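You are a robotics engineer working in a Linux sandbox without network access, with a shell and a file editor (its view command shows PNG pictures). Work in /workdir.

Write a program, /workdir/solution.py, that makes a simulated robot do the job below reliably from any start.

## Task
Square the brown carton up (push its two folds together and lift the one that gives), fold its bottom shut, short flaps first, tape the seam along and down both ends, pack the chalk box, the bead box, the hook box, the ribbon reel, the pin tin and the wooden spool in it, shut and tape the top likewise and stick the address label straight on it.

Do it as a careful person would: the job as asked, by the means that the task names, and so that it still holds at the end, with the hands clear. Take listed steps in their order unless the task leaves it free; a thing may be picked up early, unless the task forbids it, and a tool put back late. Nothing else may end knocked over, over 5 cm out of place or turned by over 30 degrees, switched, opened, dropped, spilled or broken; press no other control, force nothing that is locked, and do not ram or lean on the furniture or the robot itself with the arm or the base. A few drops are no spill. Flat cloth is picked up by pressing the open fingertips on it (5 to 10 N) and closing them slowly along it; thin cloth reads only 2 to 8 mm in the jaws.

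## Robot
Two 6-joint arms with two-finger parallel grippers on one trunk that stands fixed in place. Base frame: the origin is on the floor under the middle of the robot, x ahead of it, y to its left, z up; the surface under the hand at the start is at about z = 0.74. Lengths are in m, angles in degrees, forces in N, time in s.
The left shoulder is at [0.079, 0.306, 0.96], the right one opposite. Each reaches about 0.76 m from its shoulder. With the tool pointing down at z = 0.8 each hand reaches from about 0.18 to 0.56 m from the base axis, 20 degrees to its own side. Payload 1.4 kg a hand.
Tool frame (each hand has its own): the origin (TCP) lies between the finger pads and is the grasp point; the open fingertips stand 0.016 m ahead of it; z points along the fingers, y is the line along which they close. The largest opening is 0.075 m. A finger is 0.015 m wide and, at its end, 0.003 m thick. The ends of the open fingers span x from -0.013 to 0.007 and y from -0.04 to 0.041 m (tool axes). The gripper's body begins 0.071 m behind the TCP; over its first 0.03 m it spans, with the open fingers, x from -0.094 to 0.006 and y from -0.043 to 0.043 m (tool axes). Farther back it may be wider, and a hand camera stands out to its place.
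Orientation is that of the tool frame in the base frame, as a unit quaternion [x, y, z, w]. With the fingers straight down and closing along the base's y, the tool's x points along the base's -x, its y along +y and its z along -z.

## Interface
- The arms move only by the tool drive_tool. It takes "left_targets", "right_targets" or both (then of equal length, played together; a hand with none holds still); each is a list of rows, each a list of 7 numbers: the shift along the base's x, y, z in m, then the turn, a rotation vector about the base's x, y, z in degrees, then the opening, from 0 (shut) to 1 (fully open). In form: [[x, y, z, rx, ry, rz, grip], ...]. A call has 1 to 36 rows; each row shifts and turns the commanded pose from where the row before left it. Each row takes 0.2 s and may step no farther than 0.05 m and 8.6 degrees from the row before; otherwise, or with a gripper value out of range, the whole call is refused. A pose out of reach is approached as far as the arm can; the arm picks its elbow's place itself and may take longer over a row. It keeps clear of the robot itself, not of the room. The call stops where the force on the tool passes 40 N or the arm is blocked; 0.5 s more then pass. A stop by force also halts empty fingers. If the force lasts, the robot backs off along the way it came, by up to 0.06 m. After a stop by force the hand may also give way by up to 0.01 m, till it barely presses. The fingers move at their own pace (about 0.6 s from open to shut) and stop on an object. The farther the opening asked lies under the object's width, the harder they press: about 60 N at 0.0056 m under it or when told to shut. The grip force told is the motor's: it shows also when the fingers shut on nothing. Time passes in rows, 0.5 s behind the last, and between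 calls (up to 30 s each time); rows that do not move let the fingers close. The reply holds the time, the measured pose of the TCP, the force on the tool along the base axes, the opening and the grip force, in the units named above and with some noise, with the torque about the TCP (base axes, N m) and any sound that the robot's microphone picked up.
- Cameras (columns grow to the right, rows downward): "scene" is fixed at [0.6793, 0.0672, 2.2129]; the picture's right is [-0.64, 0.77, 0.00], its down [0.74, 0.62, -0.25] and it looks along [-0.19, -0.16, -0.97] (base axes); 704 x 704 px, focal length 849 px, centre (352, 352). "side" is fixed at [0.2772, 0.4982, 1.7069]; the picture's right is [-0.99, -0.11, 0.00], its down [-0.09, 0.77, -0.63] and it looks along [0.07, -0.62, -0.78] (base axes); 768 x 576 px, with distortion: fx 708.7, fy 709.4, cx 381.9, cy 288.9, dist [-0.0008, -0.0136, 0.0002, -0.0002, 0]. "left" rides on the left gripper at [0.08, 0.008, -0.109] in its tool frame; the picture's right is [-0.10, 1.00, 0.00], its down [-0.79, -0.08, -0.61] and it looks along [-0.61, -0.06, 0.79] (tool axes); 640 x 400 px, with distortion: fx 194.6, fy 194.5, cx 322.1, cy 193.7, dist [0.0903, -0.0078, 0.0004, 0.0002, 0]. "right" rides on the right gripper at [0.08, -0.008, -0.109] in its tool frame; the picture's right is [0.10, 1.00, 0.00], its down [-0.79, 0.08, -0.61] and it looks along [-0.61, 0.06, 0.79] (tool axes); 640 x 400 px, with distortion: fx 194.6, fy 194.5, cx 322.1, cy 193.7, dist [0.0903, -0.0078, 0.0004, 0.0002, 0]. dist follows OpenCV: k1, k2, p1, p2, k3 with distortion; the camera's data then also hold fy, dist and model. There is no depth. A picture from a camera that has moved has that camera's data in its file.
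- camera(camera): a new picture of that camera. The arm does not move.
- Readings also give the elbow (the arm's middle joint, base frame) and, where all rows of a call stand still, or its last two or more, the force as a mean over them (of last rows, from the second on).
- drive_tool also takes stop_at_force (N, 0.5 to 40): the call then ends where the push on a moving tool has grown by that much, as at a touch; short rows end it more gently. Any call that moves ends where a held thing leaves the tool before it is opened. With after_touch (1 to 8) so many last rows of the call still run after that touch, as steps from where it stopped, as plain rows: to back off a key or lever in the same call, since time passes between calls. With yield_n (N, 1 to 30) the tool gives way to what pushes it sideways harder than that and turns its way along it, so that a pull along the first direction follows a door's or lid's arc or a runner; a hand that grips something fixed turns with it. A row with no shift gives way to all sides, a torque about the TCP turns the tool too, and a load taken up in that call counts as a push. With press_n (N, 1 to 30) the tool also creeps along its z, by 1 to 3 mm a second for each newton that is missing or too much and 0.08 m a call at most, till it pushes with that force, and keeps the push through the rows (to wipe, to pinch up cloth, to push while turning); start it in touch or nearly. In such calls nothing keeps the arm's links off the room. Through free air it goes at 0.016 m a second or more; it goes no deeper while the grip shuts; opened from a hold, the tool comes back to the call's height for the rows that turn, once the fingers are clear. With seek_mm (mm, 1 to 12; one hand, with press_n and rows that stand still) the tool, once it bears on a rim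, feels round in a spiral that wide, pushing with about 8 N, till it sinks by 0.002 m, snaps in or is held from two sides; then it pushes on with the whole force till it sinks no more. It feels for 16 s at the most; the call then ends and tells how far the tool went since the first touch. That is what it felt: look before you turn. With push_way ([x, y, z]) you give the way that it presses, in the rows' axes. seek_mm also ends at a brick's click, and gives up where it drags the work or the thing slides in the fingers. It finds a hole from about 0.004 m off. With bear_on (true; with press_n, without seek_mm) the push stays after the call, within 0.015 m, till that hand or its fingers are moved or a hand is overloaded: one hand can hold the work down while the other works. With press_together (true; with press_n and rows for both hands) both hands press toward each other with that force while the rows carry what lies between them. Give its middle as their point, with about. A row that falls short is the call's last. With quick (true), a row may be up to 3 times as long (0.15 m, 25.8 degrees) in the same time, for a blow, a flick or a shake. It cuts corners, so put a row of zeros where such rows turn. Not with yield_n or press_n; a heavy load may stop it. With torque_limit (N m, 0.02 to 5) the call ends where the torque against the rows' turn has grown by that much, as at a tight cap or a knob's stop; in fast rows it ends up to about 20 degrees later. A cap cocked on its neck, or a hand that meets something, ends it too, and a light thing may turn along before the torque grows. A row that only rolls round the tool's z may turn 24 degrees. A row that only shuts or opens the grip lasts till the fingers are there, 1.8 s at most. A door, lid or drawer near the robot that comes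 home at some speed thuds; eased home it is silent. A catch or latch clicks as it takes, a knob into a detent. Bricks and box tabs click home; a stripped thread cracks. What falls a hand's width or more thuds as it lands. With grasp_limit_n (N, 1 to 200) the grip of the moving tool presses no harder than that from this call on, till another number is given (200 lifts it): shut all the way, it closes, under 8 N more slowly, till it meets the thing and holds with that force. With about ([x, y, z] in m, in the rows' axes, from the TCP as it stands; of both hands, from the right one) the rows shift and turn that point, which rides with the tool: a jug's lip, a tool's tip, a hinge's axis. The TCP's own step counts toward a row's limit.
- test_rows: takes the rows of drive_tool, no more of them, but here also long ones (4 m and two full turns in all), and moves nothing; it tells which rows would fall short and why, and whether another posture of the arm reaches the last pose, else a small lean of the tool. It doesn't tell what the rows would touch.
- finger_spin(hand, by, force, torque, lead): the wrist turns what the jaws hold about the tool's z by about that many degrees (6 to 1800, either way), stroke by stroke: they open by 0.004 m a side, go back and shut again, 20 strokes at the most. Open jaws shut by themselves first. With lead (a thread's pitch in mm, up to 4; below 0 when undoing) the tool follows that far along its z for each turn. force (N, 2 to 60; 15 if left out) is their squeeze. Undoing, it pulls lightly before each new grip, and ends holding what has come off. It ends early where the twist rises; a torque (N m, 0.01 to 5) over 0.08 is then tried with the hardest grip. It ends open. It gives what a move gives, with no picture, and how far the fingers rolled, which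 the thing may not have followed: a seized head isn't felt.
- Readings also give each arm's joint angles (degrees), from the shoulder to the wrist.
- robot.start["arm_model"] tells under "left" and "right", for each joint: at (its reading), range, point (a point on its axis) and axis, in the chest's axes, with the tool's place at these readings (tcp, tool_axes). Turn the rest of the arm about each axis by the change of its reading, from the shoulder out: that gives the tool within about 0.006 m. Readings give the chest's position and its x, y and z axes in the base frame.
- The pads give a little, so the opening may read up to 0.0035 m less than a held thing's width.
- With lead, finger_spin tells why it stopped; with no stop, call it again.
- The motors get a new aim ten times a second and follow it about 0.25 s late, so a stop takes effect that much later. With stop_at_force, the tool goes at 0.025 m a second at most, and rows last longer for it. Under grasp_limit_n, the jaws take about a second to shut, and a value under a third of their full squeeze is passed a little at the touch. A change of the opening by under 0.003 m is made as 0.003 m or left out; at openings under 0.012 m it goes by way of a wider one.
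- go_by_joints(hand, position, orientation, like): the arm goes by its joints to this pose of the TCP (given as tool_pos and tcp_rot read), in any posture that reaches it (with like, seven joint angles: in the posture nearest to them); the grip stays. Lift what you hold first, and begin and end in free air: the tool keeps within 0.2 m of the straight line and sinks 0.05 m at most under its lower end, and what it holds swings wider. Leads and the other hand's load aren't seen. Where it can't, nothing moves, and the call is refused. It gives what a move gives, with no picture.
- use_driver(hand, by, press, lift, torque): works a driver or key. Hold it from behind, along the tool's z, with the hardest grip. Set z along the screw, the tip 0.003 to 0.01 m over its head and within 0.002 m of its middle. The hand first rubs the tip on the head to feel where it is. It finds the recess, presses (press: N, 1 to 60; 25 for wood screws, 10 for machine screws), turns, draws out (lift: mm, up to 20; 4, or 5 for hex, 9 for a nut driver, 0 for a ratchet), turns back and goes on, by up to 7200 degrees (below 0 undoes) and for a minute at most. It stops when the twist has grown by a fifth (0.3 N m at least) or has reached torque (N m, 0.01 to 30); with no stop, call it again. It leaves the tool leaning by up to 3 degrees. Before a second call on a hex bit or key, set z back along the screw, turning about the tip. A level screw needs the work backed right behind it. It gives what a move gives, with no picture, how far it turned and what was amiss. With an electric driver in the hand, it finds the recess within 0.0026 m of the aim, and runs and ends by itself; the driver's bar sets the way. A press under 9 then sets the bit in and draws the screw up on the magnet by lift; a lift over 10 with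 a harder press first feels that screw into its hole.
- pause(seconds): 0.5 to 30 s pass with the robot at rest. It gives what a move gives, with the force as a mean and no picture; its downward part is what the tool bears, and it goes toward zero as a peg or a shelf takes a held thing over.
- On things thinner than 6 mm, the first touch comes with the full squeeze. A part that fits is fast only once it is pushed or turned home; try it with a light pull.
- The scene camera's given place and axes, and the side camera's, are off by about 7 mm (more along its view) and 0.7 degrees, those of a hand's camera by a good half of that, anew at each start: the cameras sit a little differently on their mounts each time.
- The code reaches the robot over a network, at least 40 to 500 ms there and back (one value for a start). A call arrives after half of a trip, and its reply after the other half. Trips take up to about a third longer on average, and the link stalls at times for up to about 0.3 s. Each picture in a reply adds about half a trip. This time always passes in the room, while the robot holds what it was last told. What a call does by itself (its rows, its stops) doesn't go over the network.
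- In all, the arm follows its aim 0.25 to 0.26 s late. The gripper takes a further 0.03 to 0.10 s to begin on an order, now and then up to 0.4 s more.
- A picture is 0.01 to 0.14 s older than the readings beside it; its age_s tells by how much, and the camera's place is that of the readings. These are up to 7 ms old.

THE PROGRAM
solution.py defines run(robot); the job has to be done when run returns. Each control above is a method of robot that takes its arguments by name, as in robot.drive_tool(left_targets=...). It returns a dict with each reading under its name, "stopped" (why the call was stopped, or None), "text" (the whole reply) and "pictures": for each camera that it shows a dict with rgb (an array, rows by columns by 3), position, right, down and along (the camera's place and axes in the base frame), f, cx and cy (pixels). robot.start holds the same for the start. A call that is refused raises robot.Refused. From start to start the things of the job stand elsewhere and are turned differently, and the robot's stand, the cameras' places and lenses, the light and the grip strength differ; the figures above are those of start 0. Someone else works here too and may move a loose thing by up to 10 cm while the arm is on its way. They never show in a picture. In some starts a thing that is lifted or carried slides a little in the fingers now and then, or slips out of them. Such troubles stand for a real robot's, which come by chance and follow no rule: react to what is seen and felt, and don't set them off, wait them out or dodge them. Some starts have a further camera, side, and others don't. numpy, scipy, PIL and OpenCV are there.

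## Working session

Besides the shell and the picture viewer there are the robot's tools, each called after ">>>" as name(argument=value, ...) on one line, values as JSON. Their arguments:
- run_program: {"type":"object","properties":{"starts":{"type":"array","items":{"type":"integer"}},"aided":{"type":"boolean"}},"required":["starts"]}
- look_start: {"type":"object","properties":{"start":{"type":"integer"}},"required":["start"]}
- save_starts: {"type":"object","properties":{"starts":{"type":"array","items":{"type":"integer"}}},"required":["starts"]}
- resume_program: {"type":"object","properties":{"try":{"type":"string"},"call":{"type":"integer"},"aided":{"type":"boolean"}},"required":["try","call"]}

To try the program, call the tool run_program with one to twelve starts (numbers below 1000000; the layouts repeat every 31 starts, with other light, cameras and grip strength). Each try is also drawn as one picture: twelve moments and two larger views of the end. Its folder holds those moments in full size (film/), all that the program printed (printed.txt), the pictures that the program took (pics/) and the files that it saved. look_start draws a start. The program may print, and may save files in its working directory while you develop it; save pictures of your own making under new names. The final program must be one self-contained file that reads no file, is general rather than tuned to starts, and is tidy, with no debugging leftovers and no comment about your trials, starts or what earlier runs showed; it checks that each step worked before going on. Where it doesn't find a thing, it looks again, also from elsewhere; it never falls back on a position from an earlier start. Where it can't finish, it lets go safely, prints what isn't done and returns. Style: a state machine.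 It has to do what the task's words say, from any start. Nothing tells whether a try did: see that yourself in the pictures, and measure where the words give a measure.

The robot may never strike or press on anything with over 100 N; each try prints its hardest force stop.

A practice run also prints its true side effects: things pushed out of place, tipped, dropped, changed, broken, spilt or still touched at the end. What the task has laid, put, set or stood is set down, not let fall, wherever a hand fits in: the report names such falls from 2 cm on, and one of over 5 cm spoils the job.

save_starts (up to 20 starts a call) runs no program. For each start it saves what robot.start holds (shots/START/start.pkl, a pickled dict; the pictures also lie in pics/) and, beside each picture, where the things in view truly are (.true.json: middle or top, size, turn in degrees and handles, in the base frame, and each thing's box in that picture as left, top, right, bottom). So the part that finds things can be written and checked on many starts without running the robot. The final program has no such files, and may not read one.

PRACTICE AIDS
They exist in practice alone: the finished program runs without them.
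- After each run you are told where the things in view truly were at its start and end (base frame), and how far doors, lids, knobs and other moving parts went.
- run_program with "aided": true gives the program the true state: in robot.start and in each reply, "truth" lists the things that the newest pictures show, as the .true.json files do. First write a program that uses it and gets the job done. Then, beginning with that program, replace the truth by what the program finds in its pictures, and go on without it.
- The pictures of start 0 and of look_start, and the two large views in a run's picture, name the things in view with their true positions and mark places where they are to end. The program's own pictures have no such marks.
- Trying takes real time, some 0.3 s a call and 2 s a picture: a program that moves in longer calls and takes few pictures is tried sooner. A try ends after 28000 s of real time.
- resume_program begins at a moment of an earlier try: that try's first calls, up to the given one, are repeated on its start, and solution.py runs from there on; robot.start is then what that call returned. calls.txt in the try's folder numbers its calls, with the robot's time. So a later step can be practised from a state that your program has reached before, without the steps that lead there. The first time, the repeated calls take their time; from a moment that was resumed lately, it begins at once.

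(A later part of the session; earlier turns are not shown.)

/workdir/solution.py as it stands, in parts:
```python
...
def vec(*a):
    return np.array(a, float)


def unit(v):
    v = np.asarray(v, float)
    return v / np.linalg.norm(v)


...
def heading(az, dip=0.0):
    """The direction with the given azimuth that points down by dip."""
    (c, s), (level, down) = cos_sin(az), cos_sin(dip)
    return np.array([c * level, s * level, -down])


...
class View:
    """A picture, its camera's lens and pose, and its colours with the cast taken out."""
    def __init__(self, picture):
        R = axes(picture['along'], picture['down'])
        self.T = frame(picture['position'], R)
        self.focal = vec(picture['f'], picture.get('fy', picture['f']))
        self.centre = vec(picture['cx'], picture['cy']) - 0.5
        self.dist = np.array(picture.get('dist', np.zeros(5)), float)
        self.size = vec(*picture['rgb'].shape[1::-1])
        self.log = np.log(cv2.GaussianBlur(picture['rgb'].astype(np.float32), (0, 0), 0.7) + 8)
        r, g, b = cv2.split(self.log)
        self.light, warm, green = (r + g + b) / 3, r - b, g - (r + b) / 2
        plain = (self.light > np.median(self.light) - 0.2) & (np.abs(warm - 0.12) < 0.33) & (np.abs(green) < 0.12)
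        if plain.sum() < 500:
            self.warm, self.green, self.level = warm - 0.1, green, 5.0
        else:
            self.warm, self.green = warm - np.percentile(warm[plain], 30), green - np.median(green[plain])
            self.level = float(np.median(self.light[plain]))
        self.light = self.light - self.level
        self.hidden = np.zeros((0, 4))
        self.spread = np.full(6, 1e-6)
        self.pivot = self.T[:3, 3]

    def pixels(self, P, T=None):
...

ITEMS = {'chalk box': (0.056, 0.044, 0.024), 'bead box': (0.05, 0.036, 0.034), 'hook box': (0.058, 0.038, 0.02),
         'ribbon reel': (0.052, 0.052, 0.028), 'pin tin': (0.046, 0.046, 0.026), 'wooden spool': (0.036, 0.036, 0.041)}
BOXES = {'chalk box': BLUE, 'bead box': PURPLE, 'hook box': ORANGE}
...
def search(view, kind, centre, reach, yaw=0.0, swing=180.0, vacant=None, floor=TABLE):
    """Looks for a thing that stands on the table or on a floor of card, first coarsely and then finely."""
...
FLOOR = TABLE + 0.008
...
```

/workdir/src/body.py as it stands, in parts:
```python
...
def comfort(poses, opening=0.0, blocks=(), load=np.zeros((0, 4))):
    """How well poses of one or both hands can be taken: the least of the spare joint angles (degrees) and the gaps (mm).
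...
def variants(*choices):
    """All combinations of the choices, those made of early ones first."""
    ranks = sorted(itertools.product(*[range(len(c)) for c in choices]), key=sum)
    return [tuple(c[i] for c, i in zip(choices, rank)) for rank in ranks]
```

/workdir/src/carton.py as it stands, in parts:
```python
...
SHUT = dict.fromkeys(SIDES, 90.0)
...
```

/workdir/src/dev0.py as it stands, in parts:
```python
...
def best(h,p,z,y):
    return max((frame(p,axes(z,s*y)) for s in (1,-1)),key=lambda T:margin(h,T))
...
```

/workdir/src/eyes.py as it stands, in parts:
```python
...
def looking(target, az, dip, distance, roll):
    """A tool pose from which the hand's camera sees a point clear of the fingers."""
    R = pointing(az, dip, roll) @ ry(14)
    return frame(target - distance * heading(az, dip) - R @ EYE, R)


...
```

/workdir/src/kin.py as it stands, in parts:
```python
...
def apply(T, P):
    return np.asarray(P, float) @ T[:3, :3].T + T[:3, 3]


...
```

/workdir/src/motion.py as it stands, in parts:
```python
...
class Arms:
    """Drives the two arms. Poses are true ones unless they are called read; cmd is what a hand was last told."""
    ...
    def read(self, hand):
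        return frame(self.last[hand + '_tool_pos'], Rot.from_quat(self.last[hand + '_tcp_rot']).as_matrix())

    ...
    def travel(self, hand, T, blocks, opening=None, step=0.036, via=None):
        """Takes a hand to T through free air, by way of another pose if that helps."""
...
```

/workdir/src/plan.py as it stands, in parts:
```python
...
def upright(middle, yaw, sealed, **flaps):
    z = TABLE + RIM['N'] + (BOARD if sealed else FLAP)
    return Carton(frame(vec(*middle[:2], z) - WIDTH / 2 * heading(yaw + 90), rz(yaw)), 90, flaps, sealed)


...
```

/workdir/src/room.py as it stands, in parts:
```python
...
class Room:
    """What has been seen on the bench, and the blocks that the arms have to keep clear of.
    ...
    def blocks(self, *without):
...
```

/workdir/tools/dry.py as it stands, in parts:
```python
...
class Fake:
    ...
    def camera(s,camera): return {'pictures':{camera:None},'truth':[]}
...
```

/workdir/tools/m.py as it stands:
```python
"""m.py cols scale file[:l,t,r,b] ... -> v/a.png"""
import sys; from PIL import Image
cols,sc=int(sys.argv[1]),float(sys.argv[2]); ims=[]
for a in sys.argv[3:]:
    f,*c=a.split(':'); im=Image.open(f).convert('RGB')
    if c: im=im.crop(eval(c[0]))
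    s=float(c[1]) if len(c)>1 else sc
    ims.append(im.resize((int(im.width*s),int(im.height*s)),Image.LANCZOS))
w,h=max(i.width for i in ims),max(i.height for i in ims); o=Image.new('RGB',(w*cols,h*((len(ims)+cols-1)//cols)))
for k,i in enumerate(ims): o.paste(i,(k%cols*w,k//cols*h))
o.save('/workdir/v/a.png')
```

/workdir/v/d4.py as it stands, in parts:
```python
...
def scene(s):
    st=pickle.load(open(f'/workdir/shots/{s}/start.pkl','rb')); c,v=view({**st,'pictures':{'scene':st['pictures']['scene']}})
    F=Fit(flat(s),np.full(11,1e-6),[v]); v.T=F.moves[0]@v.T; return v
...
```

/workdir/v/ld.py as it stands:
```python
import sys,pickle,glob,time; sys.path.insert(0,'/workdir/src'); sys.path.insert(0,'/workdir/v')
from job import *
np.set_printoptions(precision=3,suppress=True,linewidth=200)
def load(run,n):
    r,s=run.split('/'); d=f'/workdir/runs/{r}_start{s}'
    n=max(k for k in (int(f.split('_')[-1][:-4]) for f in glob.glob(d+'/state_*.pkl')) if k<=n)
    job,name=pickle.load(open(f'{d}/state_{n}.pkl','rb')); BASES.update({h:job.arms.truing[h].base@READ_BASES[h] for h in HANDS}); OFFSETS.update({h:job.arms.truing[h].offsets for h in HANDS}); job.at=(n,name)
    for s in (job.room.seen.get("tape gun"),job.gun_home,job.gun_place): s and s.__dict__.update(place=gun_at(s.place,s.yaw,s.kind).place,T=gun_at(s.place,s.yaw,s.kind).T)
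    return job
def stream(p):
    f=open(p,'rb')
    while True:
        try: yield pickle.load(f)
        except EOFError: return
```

View /workdir/v/a.png

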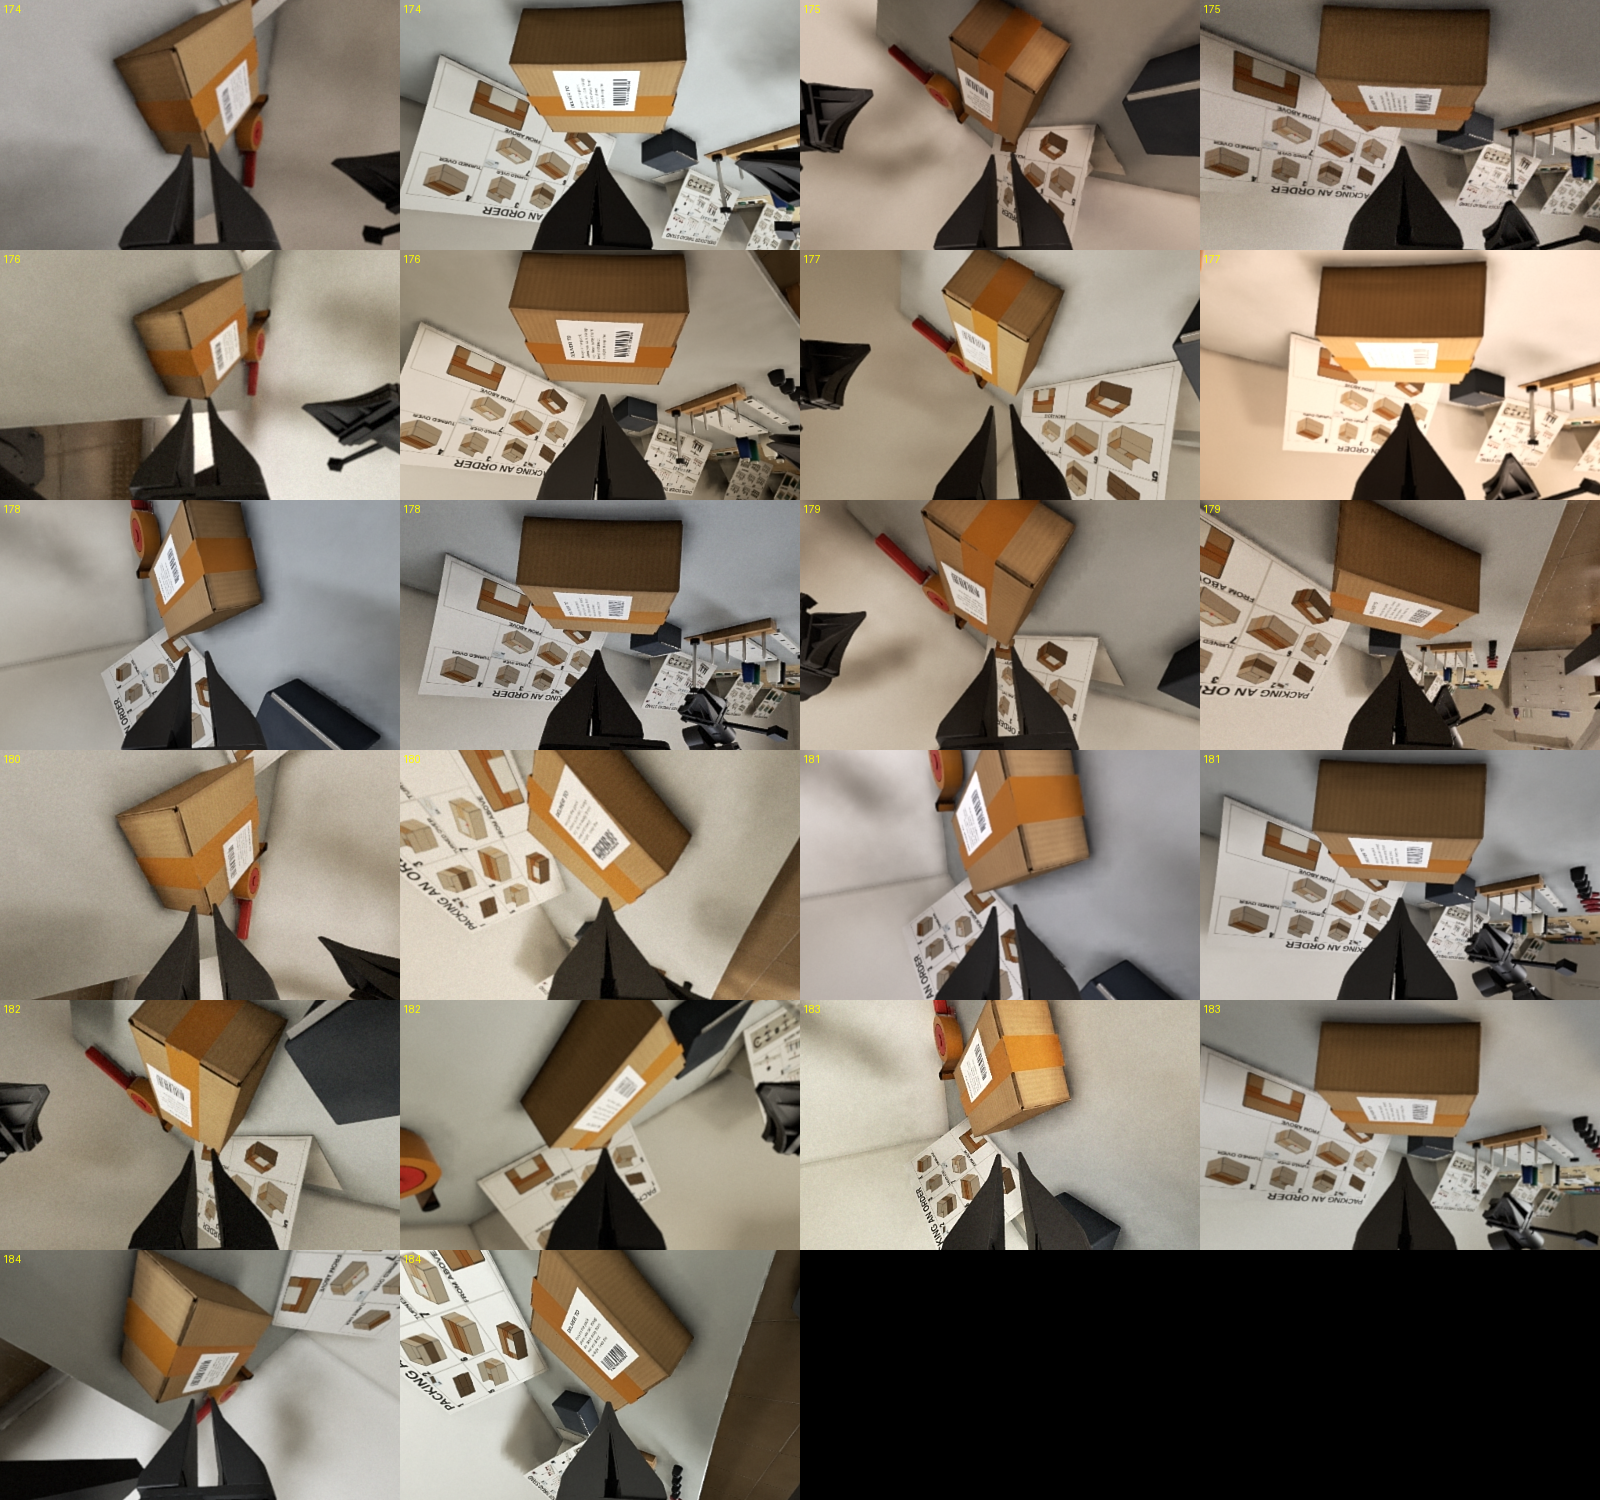

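```bash
cd /workdir; cat > v/fin.py <<'E'
from ld import *
import json; from PIL import Image, ImageDraw
E={174:(.513,-.194,-47),175:(.475,-.26,-57),176:(.475,-.213,-52),177:(.495,-.238,-52),178:(.473,-.218,-52),179:(.502,-.193,-52),180:(.568,-.105,-39),181:(.559,-.138,-45),182:(.472,-.297,-55),183:(.495,-.221,-52),184:(.472,-.236,-52)}
def view(p):
    c=json.load(open(p.replace('.png','.json'))); c['rgb']=np.array(Image.open(p).convert('RGB')); c.setdefault('f',c.get('fx')); return View(c)
num=lambda p:int(p.split('/')[-1].split('_')[0])
tiles=[]
def tile(p,v,P,r,t):
    u=v.pixels(P[None])[0]; im=Image.open(p).convert('RGB').crop((int(u[0]-r),int(u[1]-r),int(u[0]+r),int(u[1]+r))).resize((380,380),Image.LANCZOS)
    ImageDraw.Draw(im).text((3,3),t,fill='yellow'); tiles.append(im)
for s,(x,y,yaw) in E.items():
    P=sorted(glob.glob(f'/workdir/runs/126_start{s}/pics/*.png'),key=num); n=num(P[-1]); e=heading(yaw); q=vec(x,y,.8)+.113*e
    def face(p):
        d=vec(*json.load(open(p.replace('.png','.json')))['position'])-q; return unit(d)@e
    c=sorted([p for p in P if num(p)>n-125],key=face)[::-1]
    tile(c[0],view(c[0]),q,75,f'{s} far end {num(c[0])}/{n} {face(c[0]):.2f}')
for s in (175,176,180,184):
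    P=sorted(glob.glob(f'/workdir/runs/126_start{s}/pics/*scene.png'),key=num); n=num(P[-1]); out=[]
    for p in [p for p in P if n-330<num(p)<n-220]:
        v=view(p); S=[search(v,k,vec(*E[s][:2],0),.14,floor=FLOOR) for k in ('pin tin','wooden spool','ribbon reel','hook box')]
        out.append((sum(a.score for a in S),p,np.mean([a.place for a in S],axis=0)))
    _,p,m=max(out,key=lambda o:o[0]); tile(p,view(p),m,100,f'{s} inside {num(p)}')
im=Image.new('RGB',(380*5,380*3))
for i,t in enumerate(tiles): im.paste(t,(380*(i%5),380*(i//5)))
im.save('/workdir/v/a.png')
E
cd v; OMP_NUM_THREADS=1 timeout 500 python3 fin.py; cd ..; grep -n -i "TRACE\|PEEK\|CHECKPOINT\|BLAME\|# dev\|open(\|pickle\|truth\|trial\|start [0-9]" solution.py | head; grep -n "^import\|^from" solution.py
```

```text
92:    s, c = math.sqrt(w @ w), (np.trace(R) - 1) / 2
2688:        trial = min(angle, C.flaps[k] + 24)
2689:        arms.line(hand, *arc(C.flaps[k], trial, lift), step=0.008)
2691:            arms.line(hand, *arc(trial, C.flaps[k], 0), step=0.008)
2694:        arms.line(hand, *arc(trial, angle, lift, 3.5 * (angle > 60 and not C.sealed)), step=0.008)
8:import collections
9:import copy
10:import functools
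11:import itertools
12:import math
14:import cv2
15:import numpy as np
16:from scipy.spatial.transform import Rotation as Rot
```

View /workdir/v/a.png

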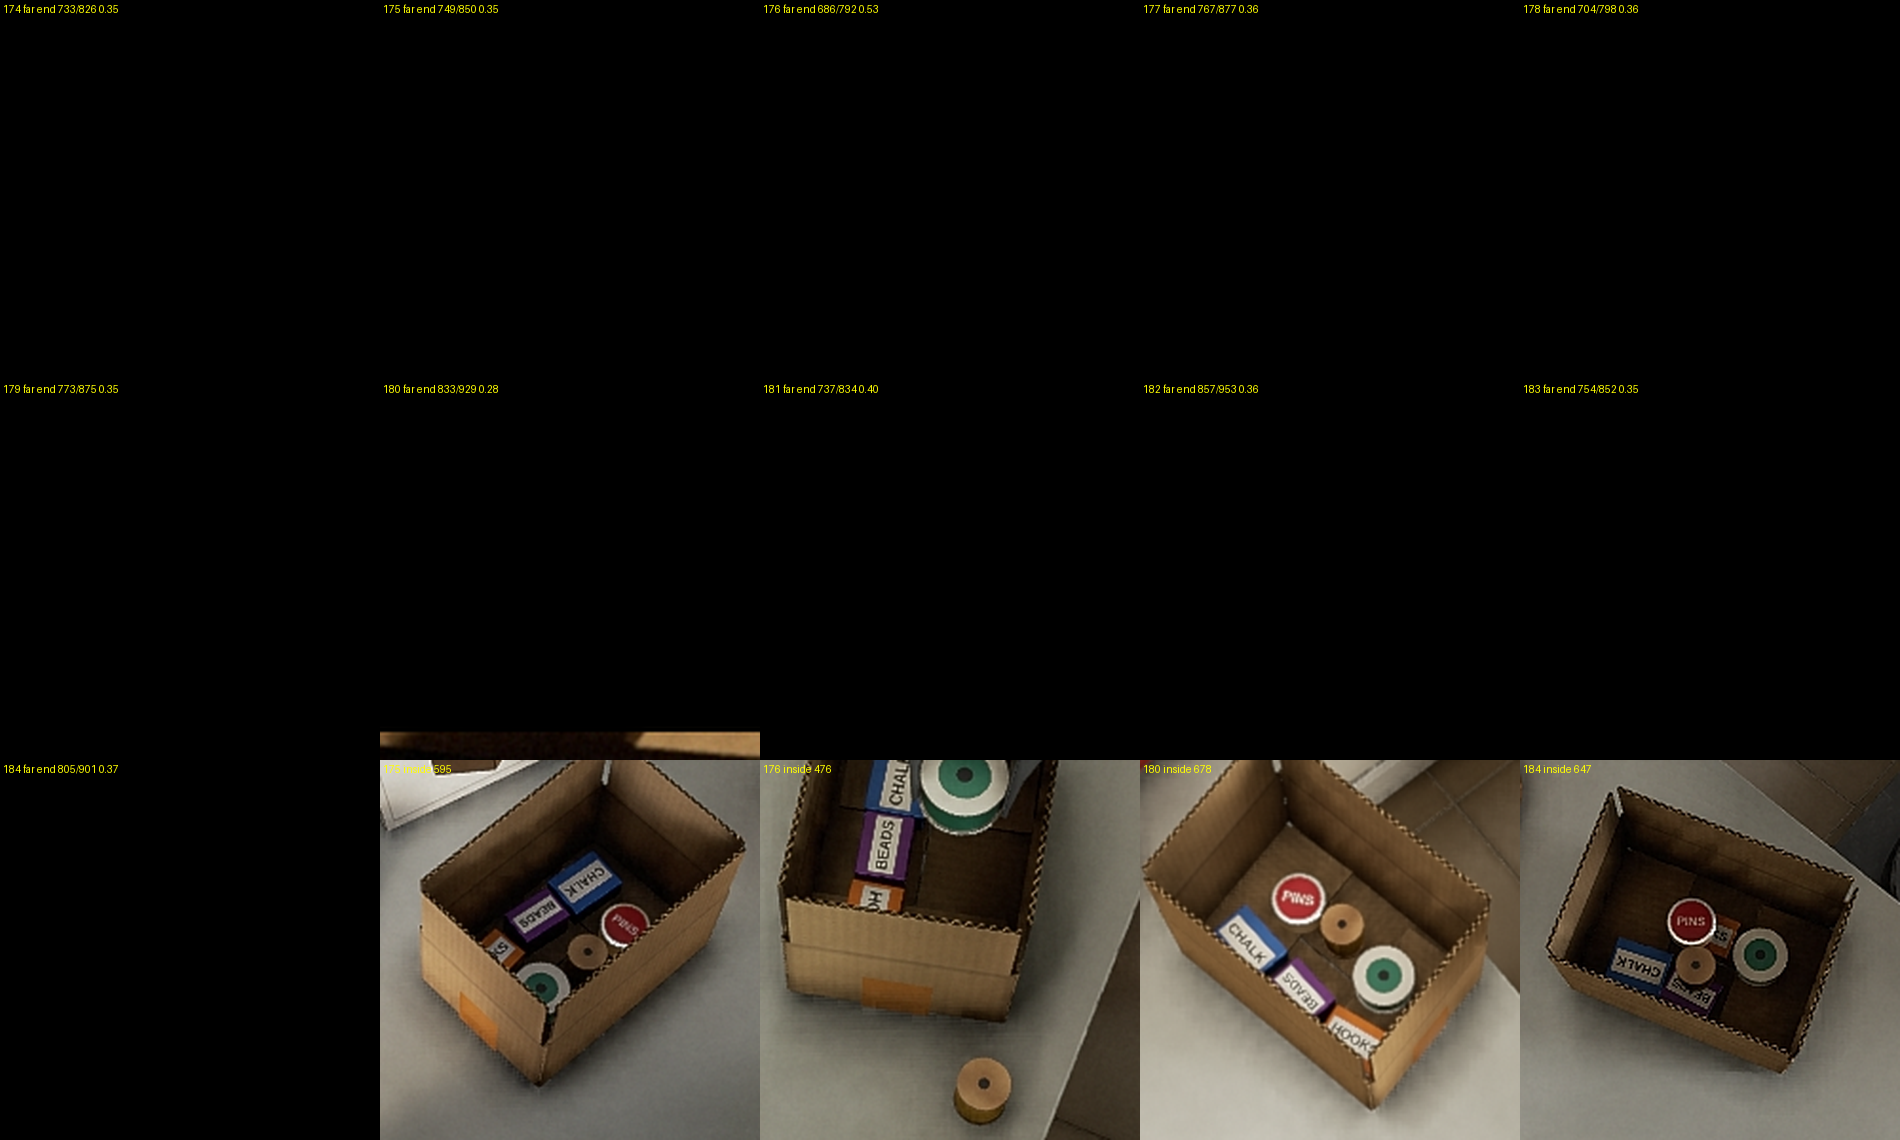

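```bash
cd /workdir/v; python3 - <<'E'
s=open('fin.py').read()
s=s.replace("    tile(c[0],view(c[0])","""    def inside(p):
        v=view(p); u=v.pixels(q[None])[0]; w,h=Image.open(p).size; return 5<u[0]<w-5 and 5<u[1]<h-5 and (q-v.T[:3,3])@v.T[:3,2]>0
    c=[next(p for p in c if inside(p))]; print(c[0],round(face(c[0]),2))
    tile(c[0],view(c[0])""")
s=s.replace("for s in (175,176,180,184):","for s in ():").replace("380*5,380*3","380*4,380*3").replace("i%5","i%4").replace("i//5","i//4")
open('fin2.py','w').write(s)
E
OMP_NUM_THREADS=1 timeout 500 python3 fin2.py
```

```text
/workdir/runs/126_start174/pics/780_right.png 0.01
/workdir/runs/126_start175/pics/800_right.png 0.18
/workdir/runs/126_start176/pics/744_right.png 0.35
/workdir/runs/126_start177/pics/827_right.png 0.21
/workdir/runs/126_start178/pics/753_right.png 0.07
/workdir/runs/126_start179/pics/824_right.png 0.15
/workdir/runs/126_start180/pics/813_right.png -0.05
/workdir/runs/126_start181/pics/786_right.png -0.01
/workdir/runs/126_start182/pics/906_right.png 0.14
/workdir/runs/126_start183/pics/802_right.png 0.13
/workdir/runs/126_start184/pics/854_right.png 0.2
```

View /workdir/v/a.png

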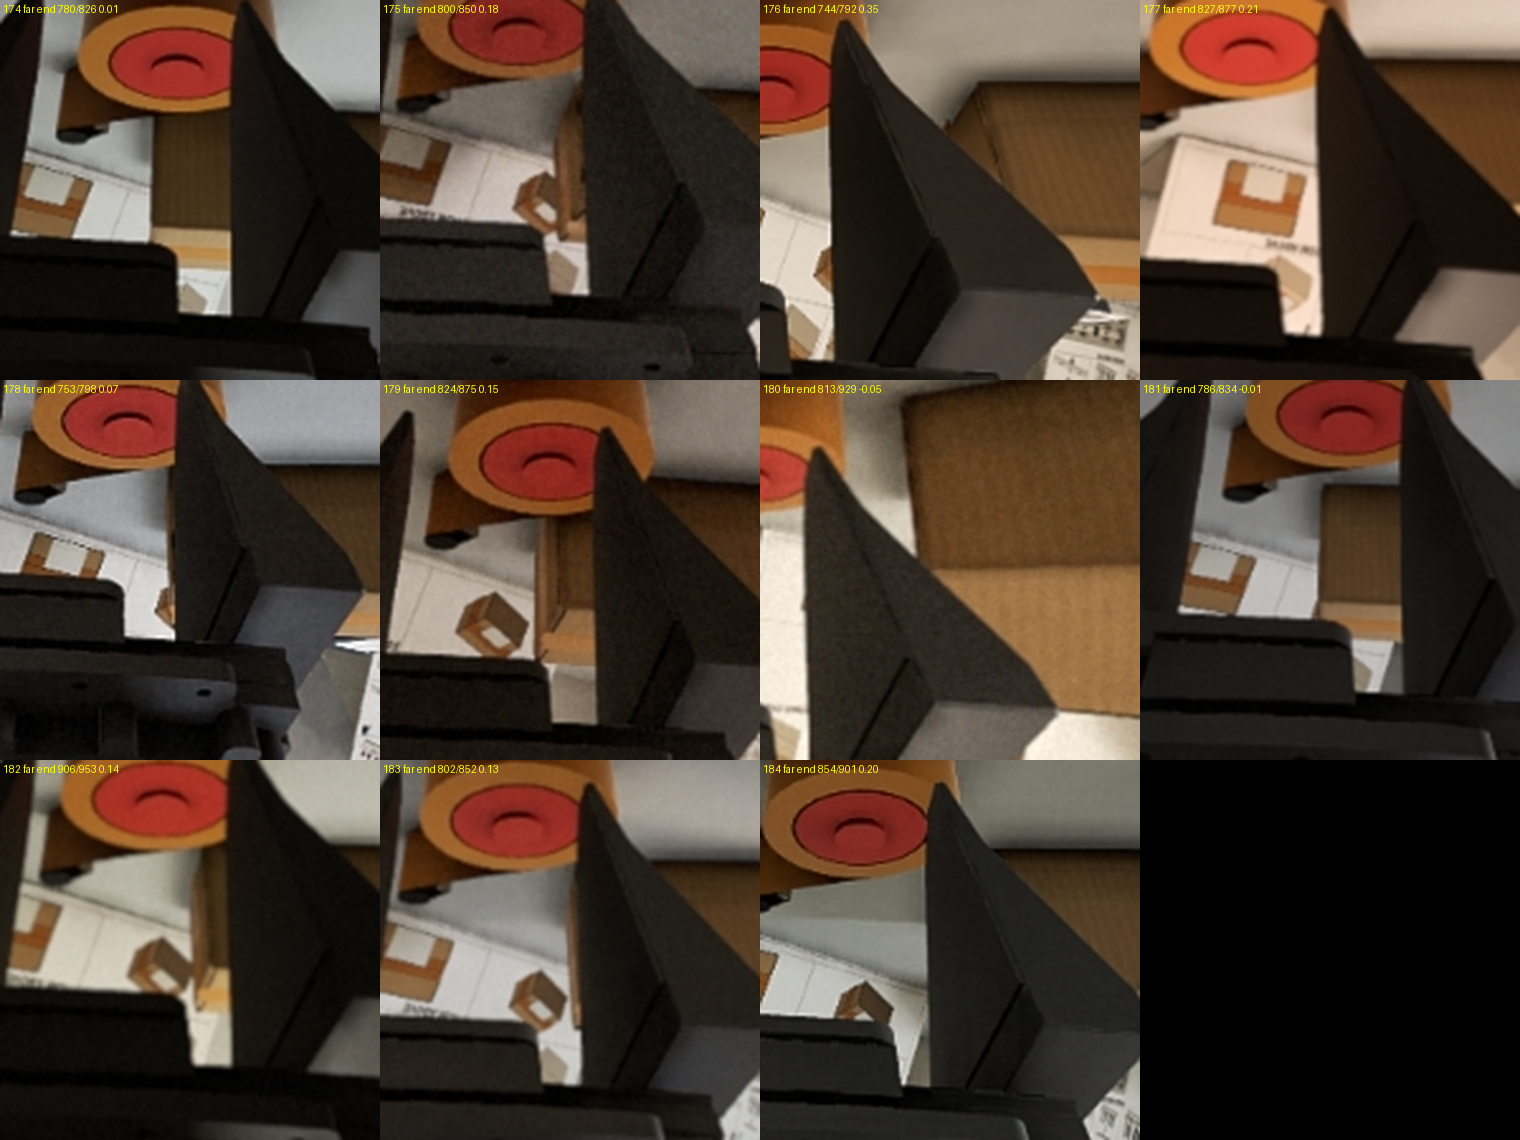

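View /workdir/runs/126_start184/film.png

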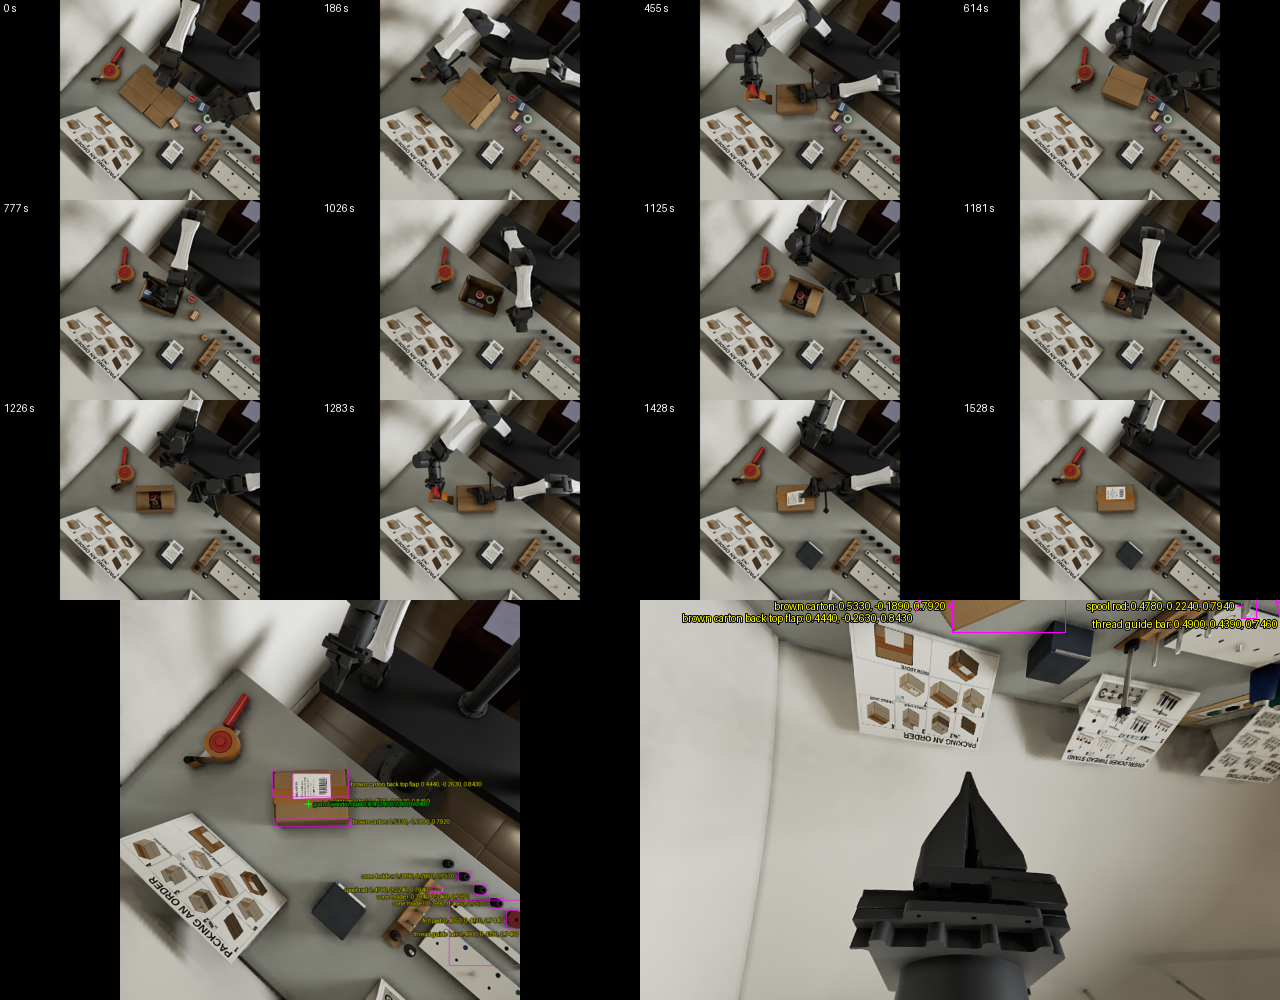

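```bash
cd /workdir; tail -8 src/job3.py; head -7 solution.py; python3 -c "
from PIL import Image; print(Image.open('runs/126_start184/film.png').size)"
```

```text
            if len(last) == 1 and 'snap' not in arms.sounds:
                self.roll((-CLEAR, -0.054, slope, 2, 1))
        self.roll((-0.15, -0.05, 60, 0, 0), (-0.16, 0.05, 65, 0, 0), step=0.012)
        self.roll((-0.02, 0.08, 70, 0, 0), step=0.02)
        arms.line('left', steady, shifted(steady, 0.045 * UP), step=0.01)
        TRACE('rips', first, begun, top, last)
        if len(top) > 1 or top[0] < 4 or last[0] < 2:
            raise Trouble('the tape does not run along the whole seam and down both ends')
"""Squares up a flat carton, shuts and tapes its bottom, packs it, shuts and tapes its top and labels it.

The file runs from the general to the particular: arm and carton geometry, vision, planning, motion, the single
skills and, at the end, the state machine that strings them together. Lengths are in metres, angles in degrees,
forces in newtons, and poses are 4 x 4 matrices in the base frame.
"""

(1280, 1000)
```

```bash
cd /workdir; cat > solution.py <<'E'
import sys; sys.path.insert(0,'/workdir/src')
from job import *
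C=upright((0.502,-0.193),-52,True,**SHUT); blocks=Room().blocks()+C.blocks(); q=C.middle+0.113*C.e
def plan():
    poses=[looking(q,C.yaw+180+az,dip,d,roll) for az,dip,d,roll in variants((-15,-30,-45,-55),(35,45,55),(0.22,0.27,0.32),range(-180,180,30))]
    return best(poses,lambda T:[comfort({'right':T},0,blocks)],8)
def run(robot):
    arms=Arms(robot); arms.travel('right',plan()[1],blocks,0); robot.camera(camera='right')
E
python3 -c "
from solution import *
m,T=plan(); print(m,T.round(2), unit(apply(T,(0.08,0,-0.109))-q)@C.e)"; tail -1 runs/126_start179/calls.txt
```

```text
10.964820751297864 [[ 0.27 -0.91  0.31  0.53]
 [-0.79 -0.02  0.61 -0.32]
 [-0.55 -0.41 -0.73  0.89]
 [ 0.    0.    0.    1.  ]] 0.46984631039295405
885 1434.3 s drive_tool
```

>>> resume_program(try="126_start179", call=885)

```text
start 179: the program ran to its end; ended at 1439 s after 3 calls; force stops 0; side effects: none; picture: runs/127_start179/film.png
truly, at the start (base frame, m): brown carton middle [0.54, -0.071, 0.742], turned -108.0 degrees; chalk box middle [0.473, 0.191, 0.752], turned -30.0 degrees; brown carton inside top [0.498, -0.057, 0.818], turned -108.0 degrees; bead box middle [0.384, 0.11, 0.757], turned 6.0 degrees; hook box middle [0.597, 0.138, 0.75], turned 56.0 degrees; ribbon reel middle [0.361, 0.212, 0.754], turned 114.0 degrees; pin tin middle [0.365, -0.018, 0.753], turned 108.0 degrees; wooden spool middle [0.614, 0.239, 0.76], turned -125.0 degrees; address label middle [0.707, 0.122, 0.815], turned -127.0 degrees; brown carton back bottom flap middle [0.409, -0.186, 0.751], turned to 0.0 degrees (shut 90.0, open 0.0); brown carton right bottom flap middle [0.402, -0.22, 0.744], turned to -0.0 degrees (shut 90.0, open 0.0); brown carton front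 bottom flap middle [0.456, -0.043, 0.742], turned to 0.0 degrees (shut 90.0, open 0.0); brown carton back wall middle [0.493, -0.213, 0.751], turned to 178.0 degrees (shut 90.0, open 0.0); brown carton left bottom flap middle [0.471, -0.011, 0.748], turned to 0.0 degrees (shut 90.0, open 0.0); cone holder middle [0.383, 0.321, 0.757], turned -94.0 degrees; brown carton left wall middle [0.551, -0.038, 0.748], turned to 2.0 degrees (shut 90.0, open 0.0)
truly, at the end (base frame, m): brown carton middle [0.562, -0.146, 0.792], turned -52.0 degrees; chalk box middle [0.572, -0.219, 0.759], turned 121.0 degrees; brown carton inside top [0.502, -0.193, 0.748], turned -52.0 degrees; bead box middle [0.535, -0.164, 0.76], turned 124.0 degrees; hook box middle [0.497, -0.118, 0.757], turned 133.0 degrees; ribbon reel middle [0.458, -0.162, 0.761], turned -118.0 degrees; pin tin middle [0.514, -0.244, 0.76], turned 97.0 degrees; wooden spool middle [0.486, -0.21, 0.764], turned 114.0 degrees; address label middle [0.49, -0.212, 0.845], turned -137.0 degrees; brown carton right top flap middle [0.548, -0.254, 0.839], turned to 90.0 degrees (shut 90.0, open 0.0); brown carton right wall middle [0.572, -0.283, 0.792], turned to 88.4 degrees (shut 90.0, open 0.0); brown carton back top flap middle [0.474, -0.22, 0.843], turned to 90.3 degrees (shut 90.0, open 0.0); brown carton back wall middle [0.444, -0.244, 0.792], turned to 91.6 degrees (shut 90.0, open 0.0); brown carton right bottom flap middle [0.548, -0.254, 0.745], turned to 89.7 degrees (shut 90.0, open 0.0); brown carton front top flap middle [0.532, -0.17, 0.843], turned to 90.2 degrees (shut 90.0, open 0.0); brown carton back bottom flap middle [0.474, -0.22, 0.742], turned to 90.0 degrees (shut 90.0, open 0.0)
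truly, parts that move: brown carton back bottom flap turns from 90 (shut) to 0 (open) degrees: 0 at the start, -1.5 to 90.3 on the way, 90 at the end; brown carton right bottom flap turns from 90 (shut) to 0 (open) degrees: -0 at the start, -0.1 to 163.8 on the way, 89.7 at the end; brown carton front bottom flap turns from 90 (shut) to 0 (open) degrees: 0 at the start, -3.4 to 90.3 on the way, 90 at the end; brown carton back wall turns from 90 (shut) to 0 (open) degrees: 178 at the start, 90.3 to 178 on the way, 91.6 at the end; brown carton left bottom flap turns from 90 (shut) to 0 (open) degrees: 0 at the start, -0.8 to 162.4 on the way, 89.7 at the end; brown carton left wall turns from 90 (shut) to 0 (open) degrees: 2 at the start, 2 to 89.7 on the way, 88.4 at the end; brown carton front top flap turns from 90 (shut) to 0 (open) degrees: 0 at the start, 0 to 90.3 on the way, 90.2 at the end; brown carton left top flap turns from 90 (shut) to 0 (open) degrees: 0 at the start, -0.6 to 146.6 on the way, 90 at the end
```

```bash
cd /workdir; cp bak/solution126.py solution.py; python3 -m py_compile solution.py && wc -l solution.py; p=$(ls runs/127_start179/pics/*right.png | sort -V | tail -1); echo $p; python3 tools/m.py 1 2 $p
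```

```text
3429 solution.py
runs/127_start179/pics/951_right.png
```

View /workdir/v/a.png

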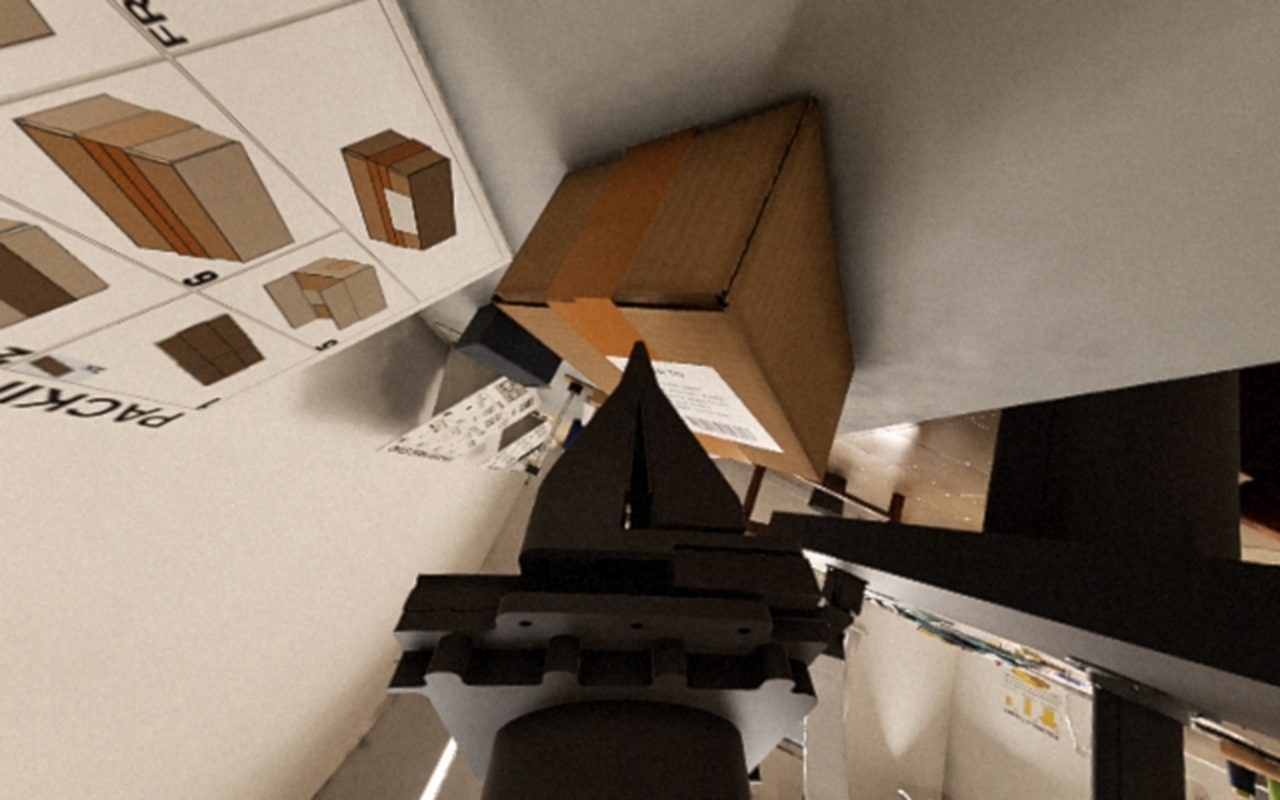

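```bash
cd /workdir && cmp solution.py bak/solution126.py && echo same && wc -l solution.py && python3 -m py_compile solution.py && echo ok && ls && ls bak | tail -5 && df -h . | tail -1
```

```text
same
3429 solution.py
ok
__pycache__
bak
pics
runs
shots
solution.py
src
start0
tools
v
src109
src111
src112
src114
src122
/dev/vda        252G   19G   63G  24% /
```

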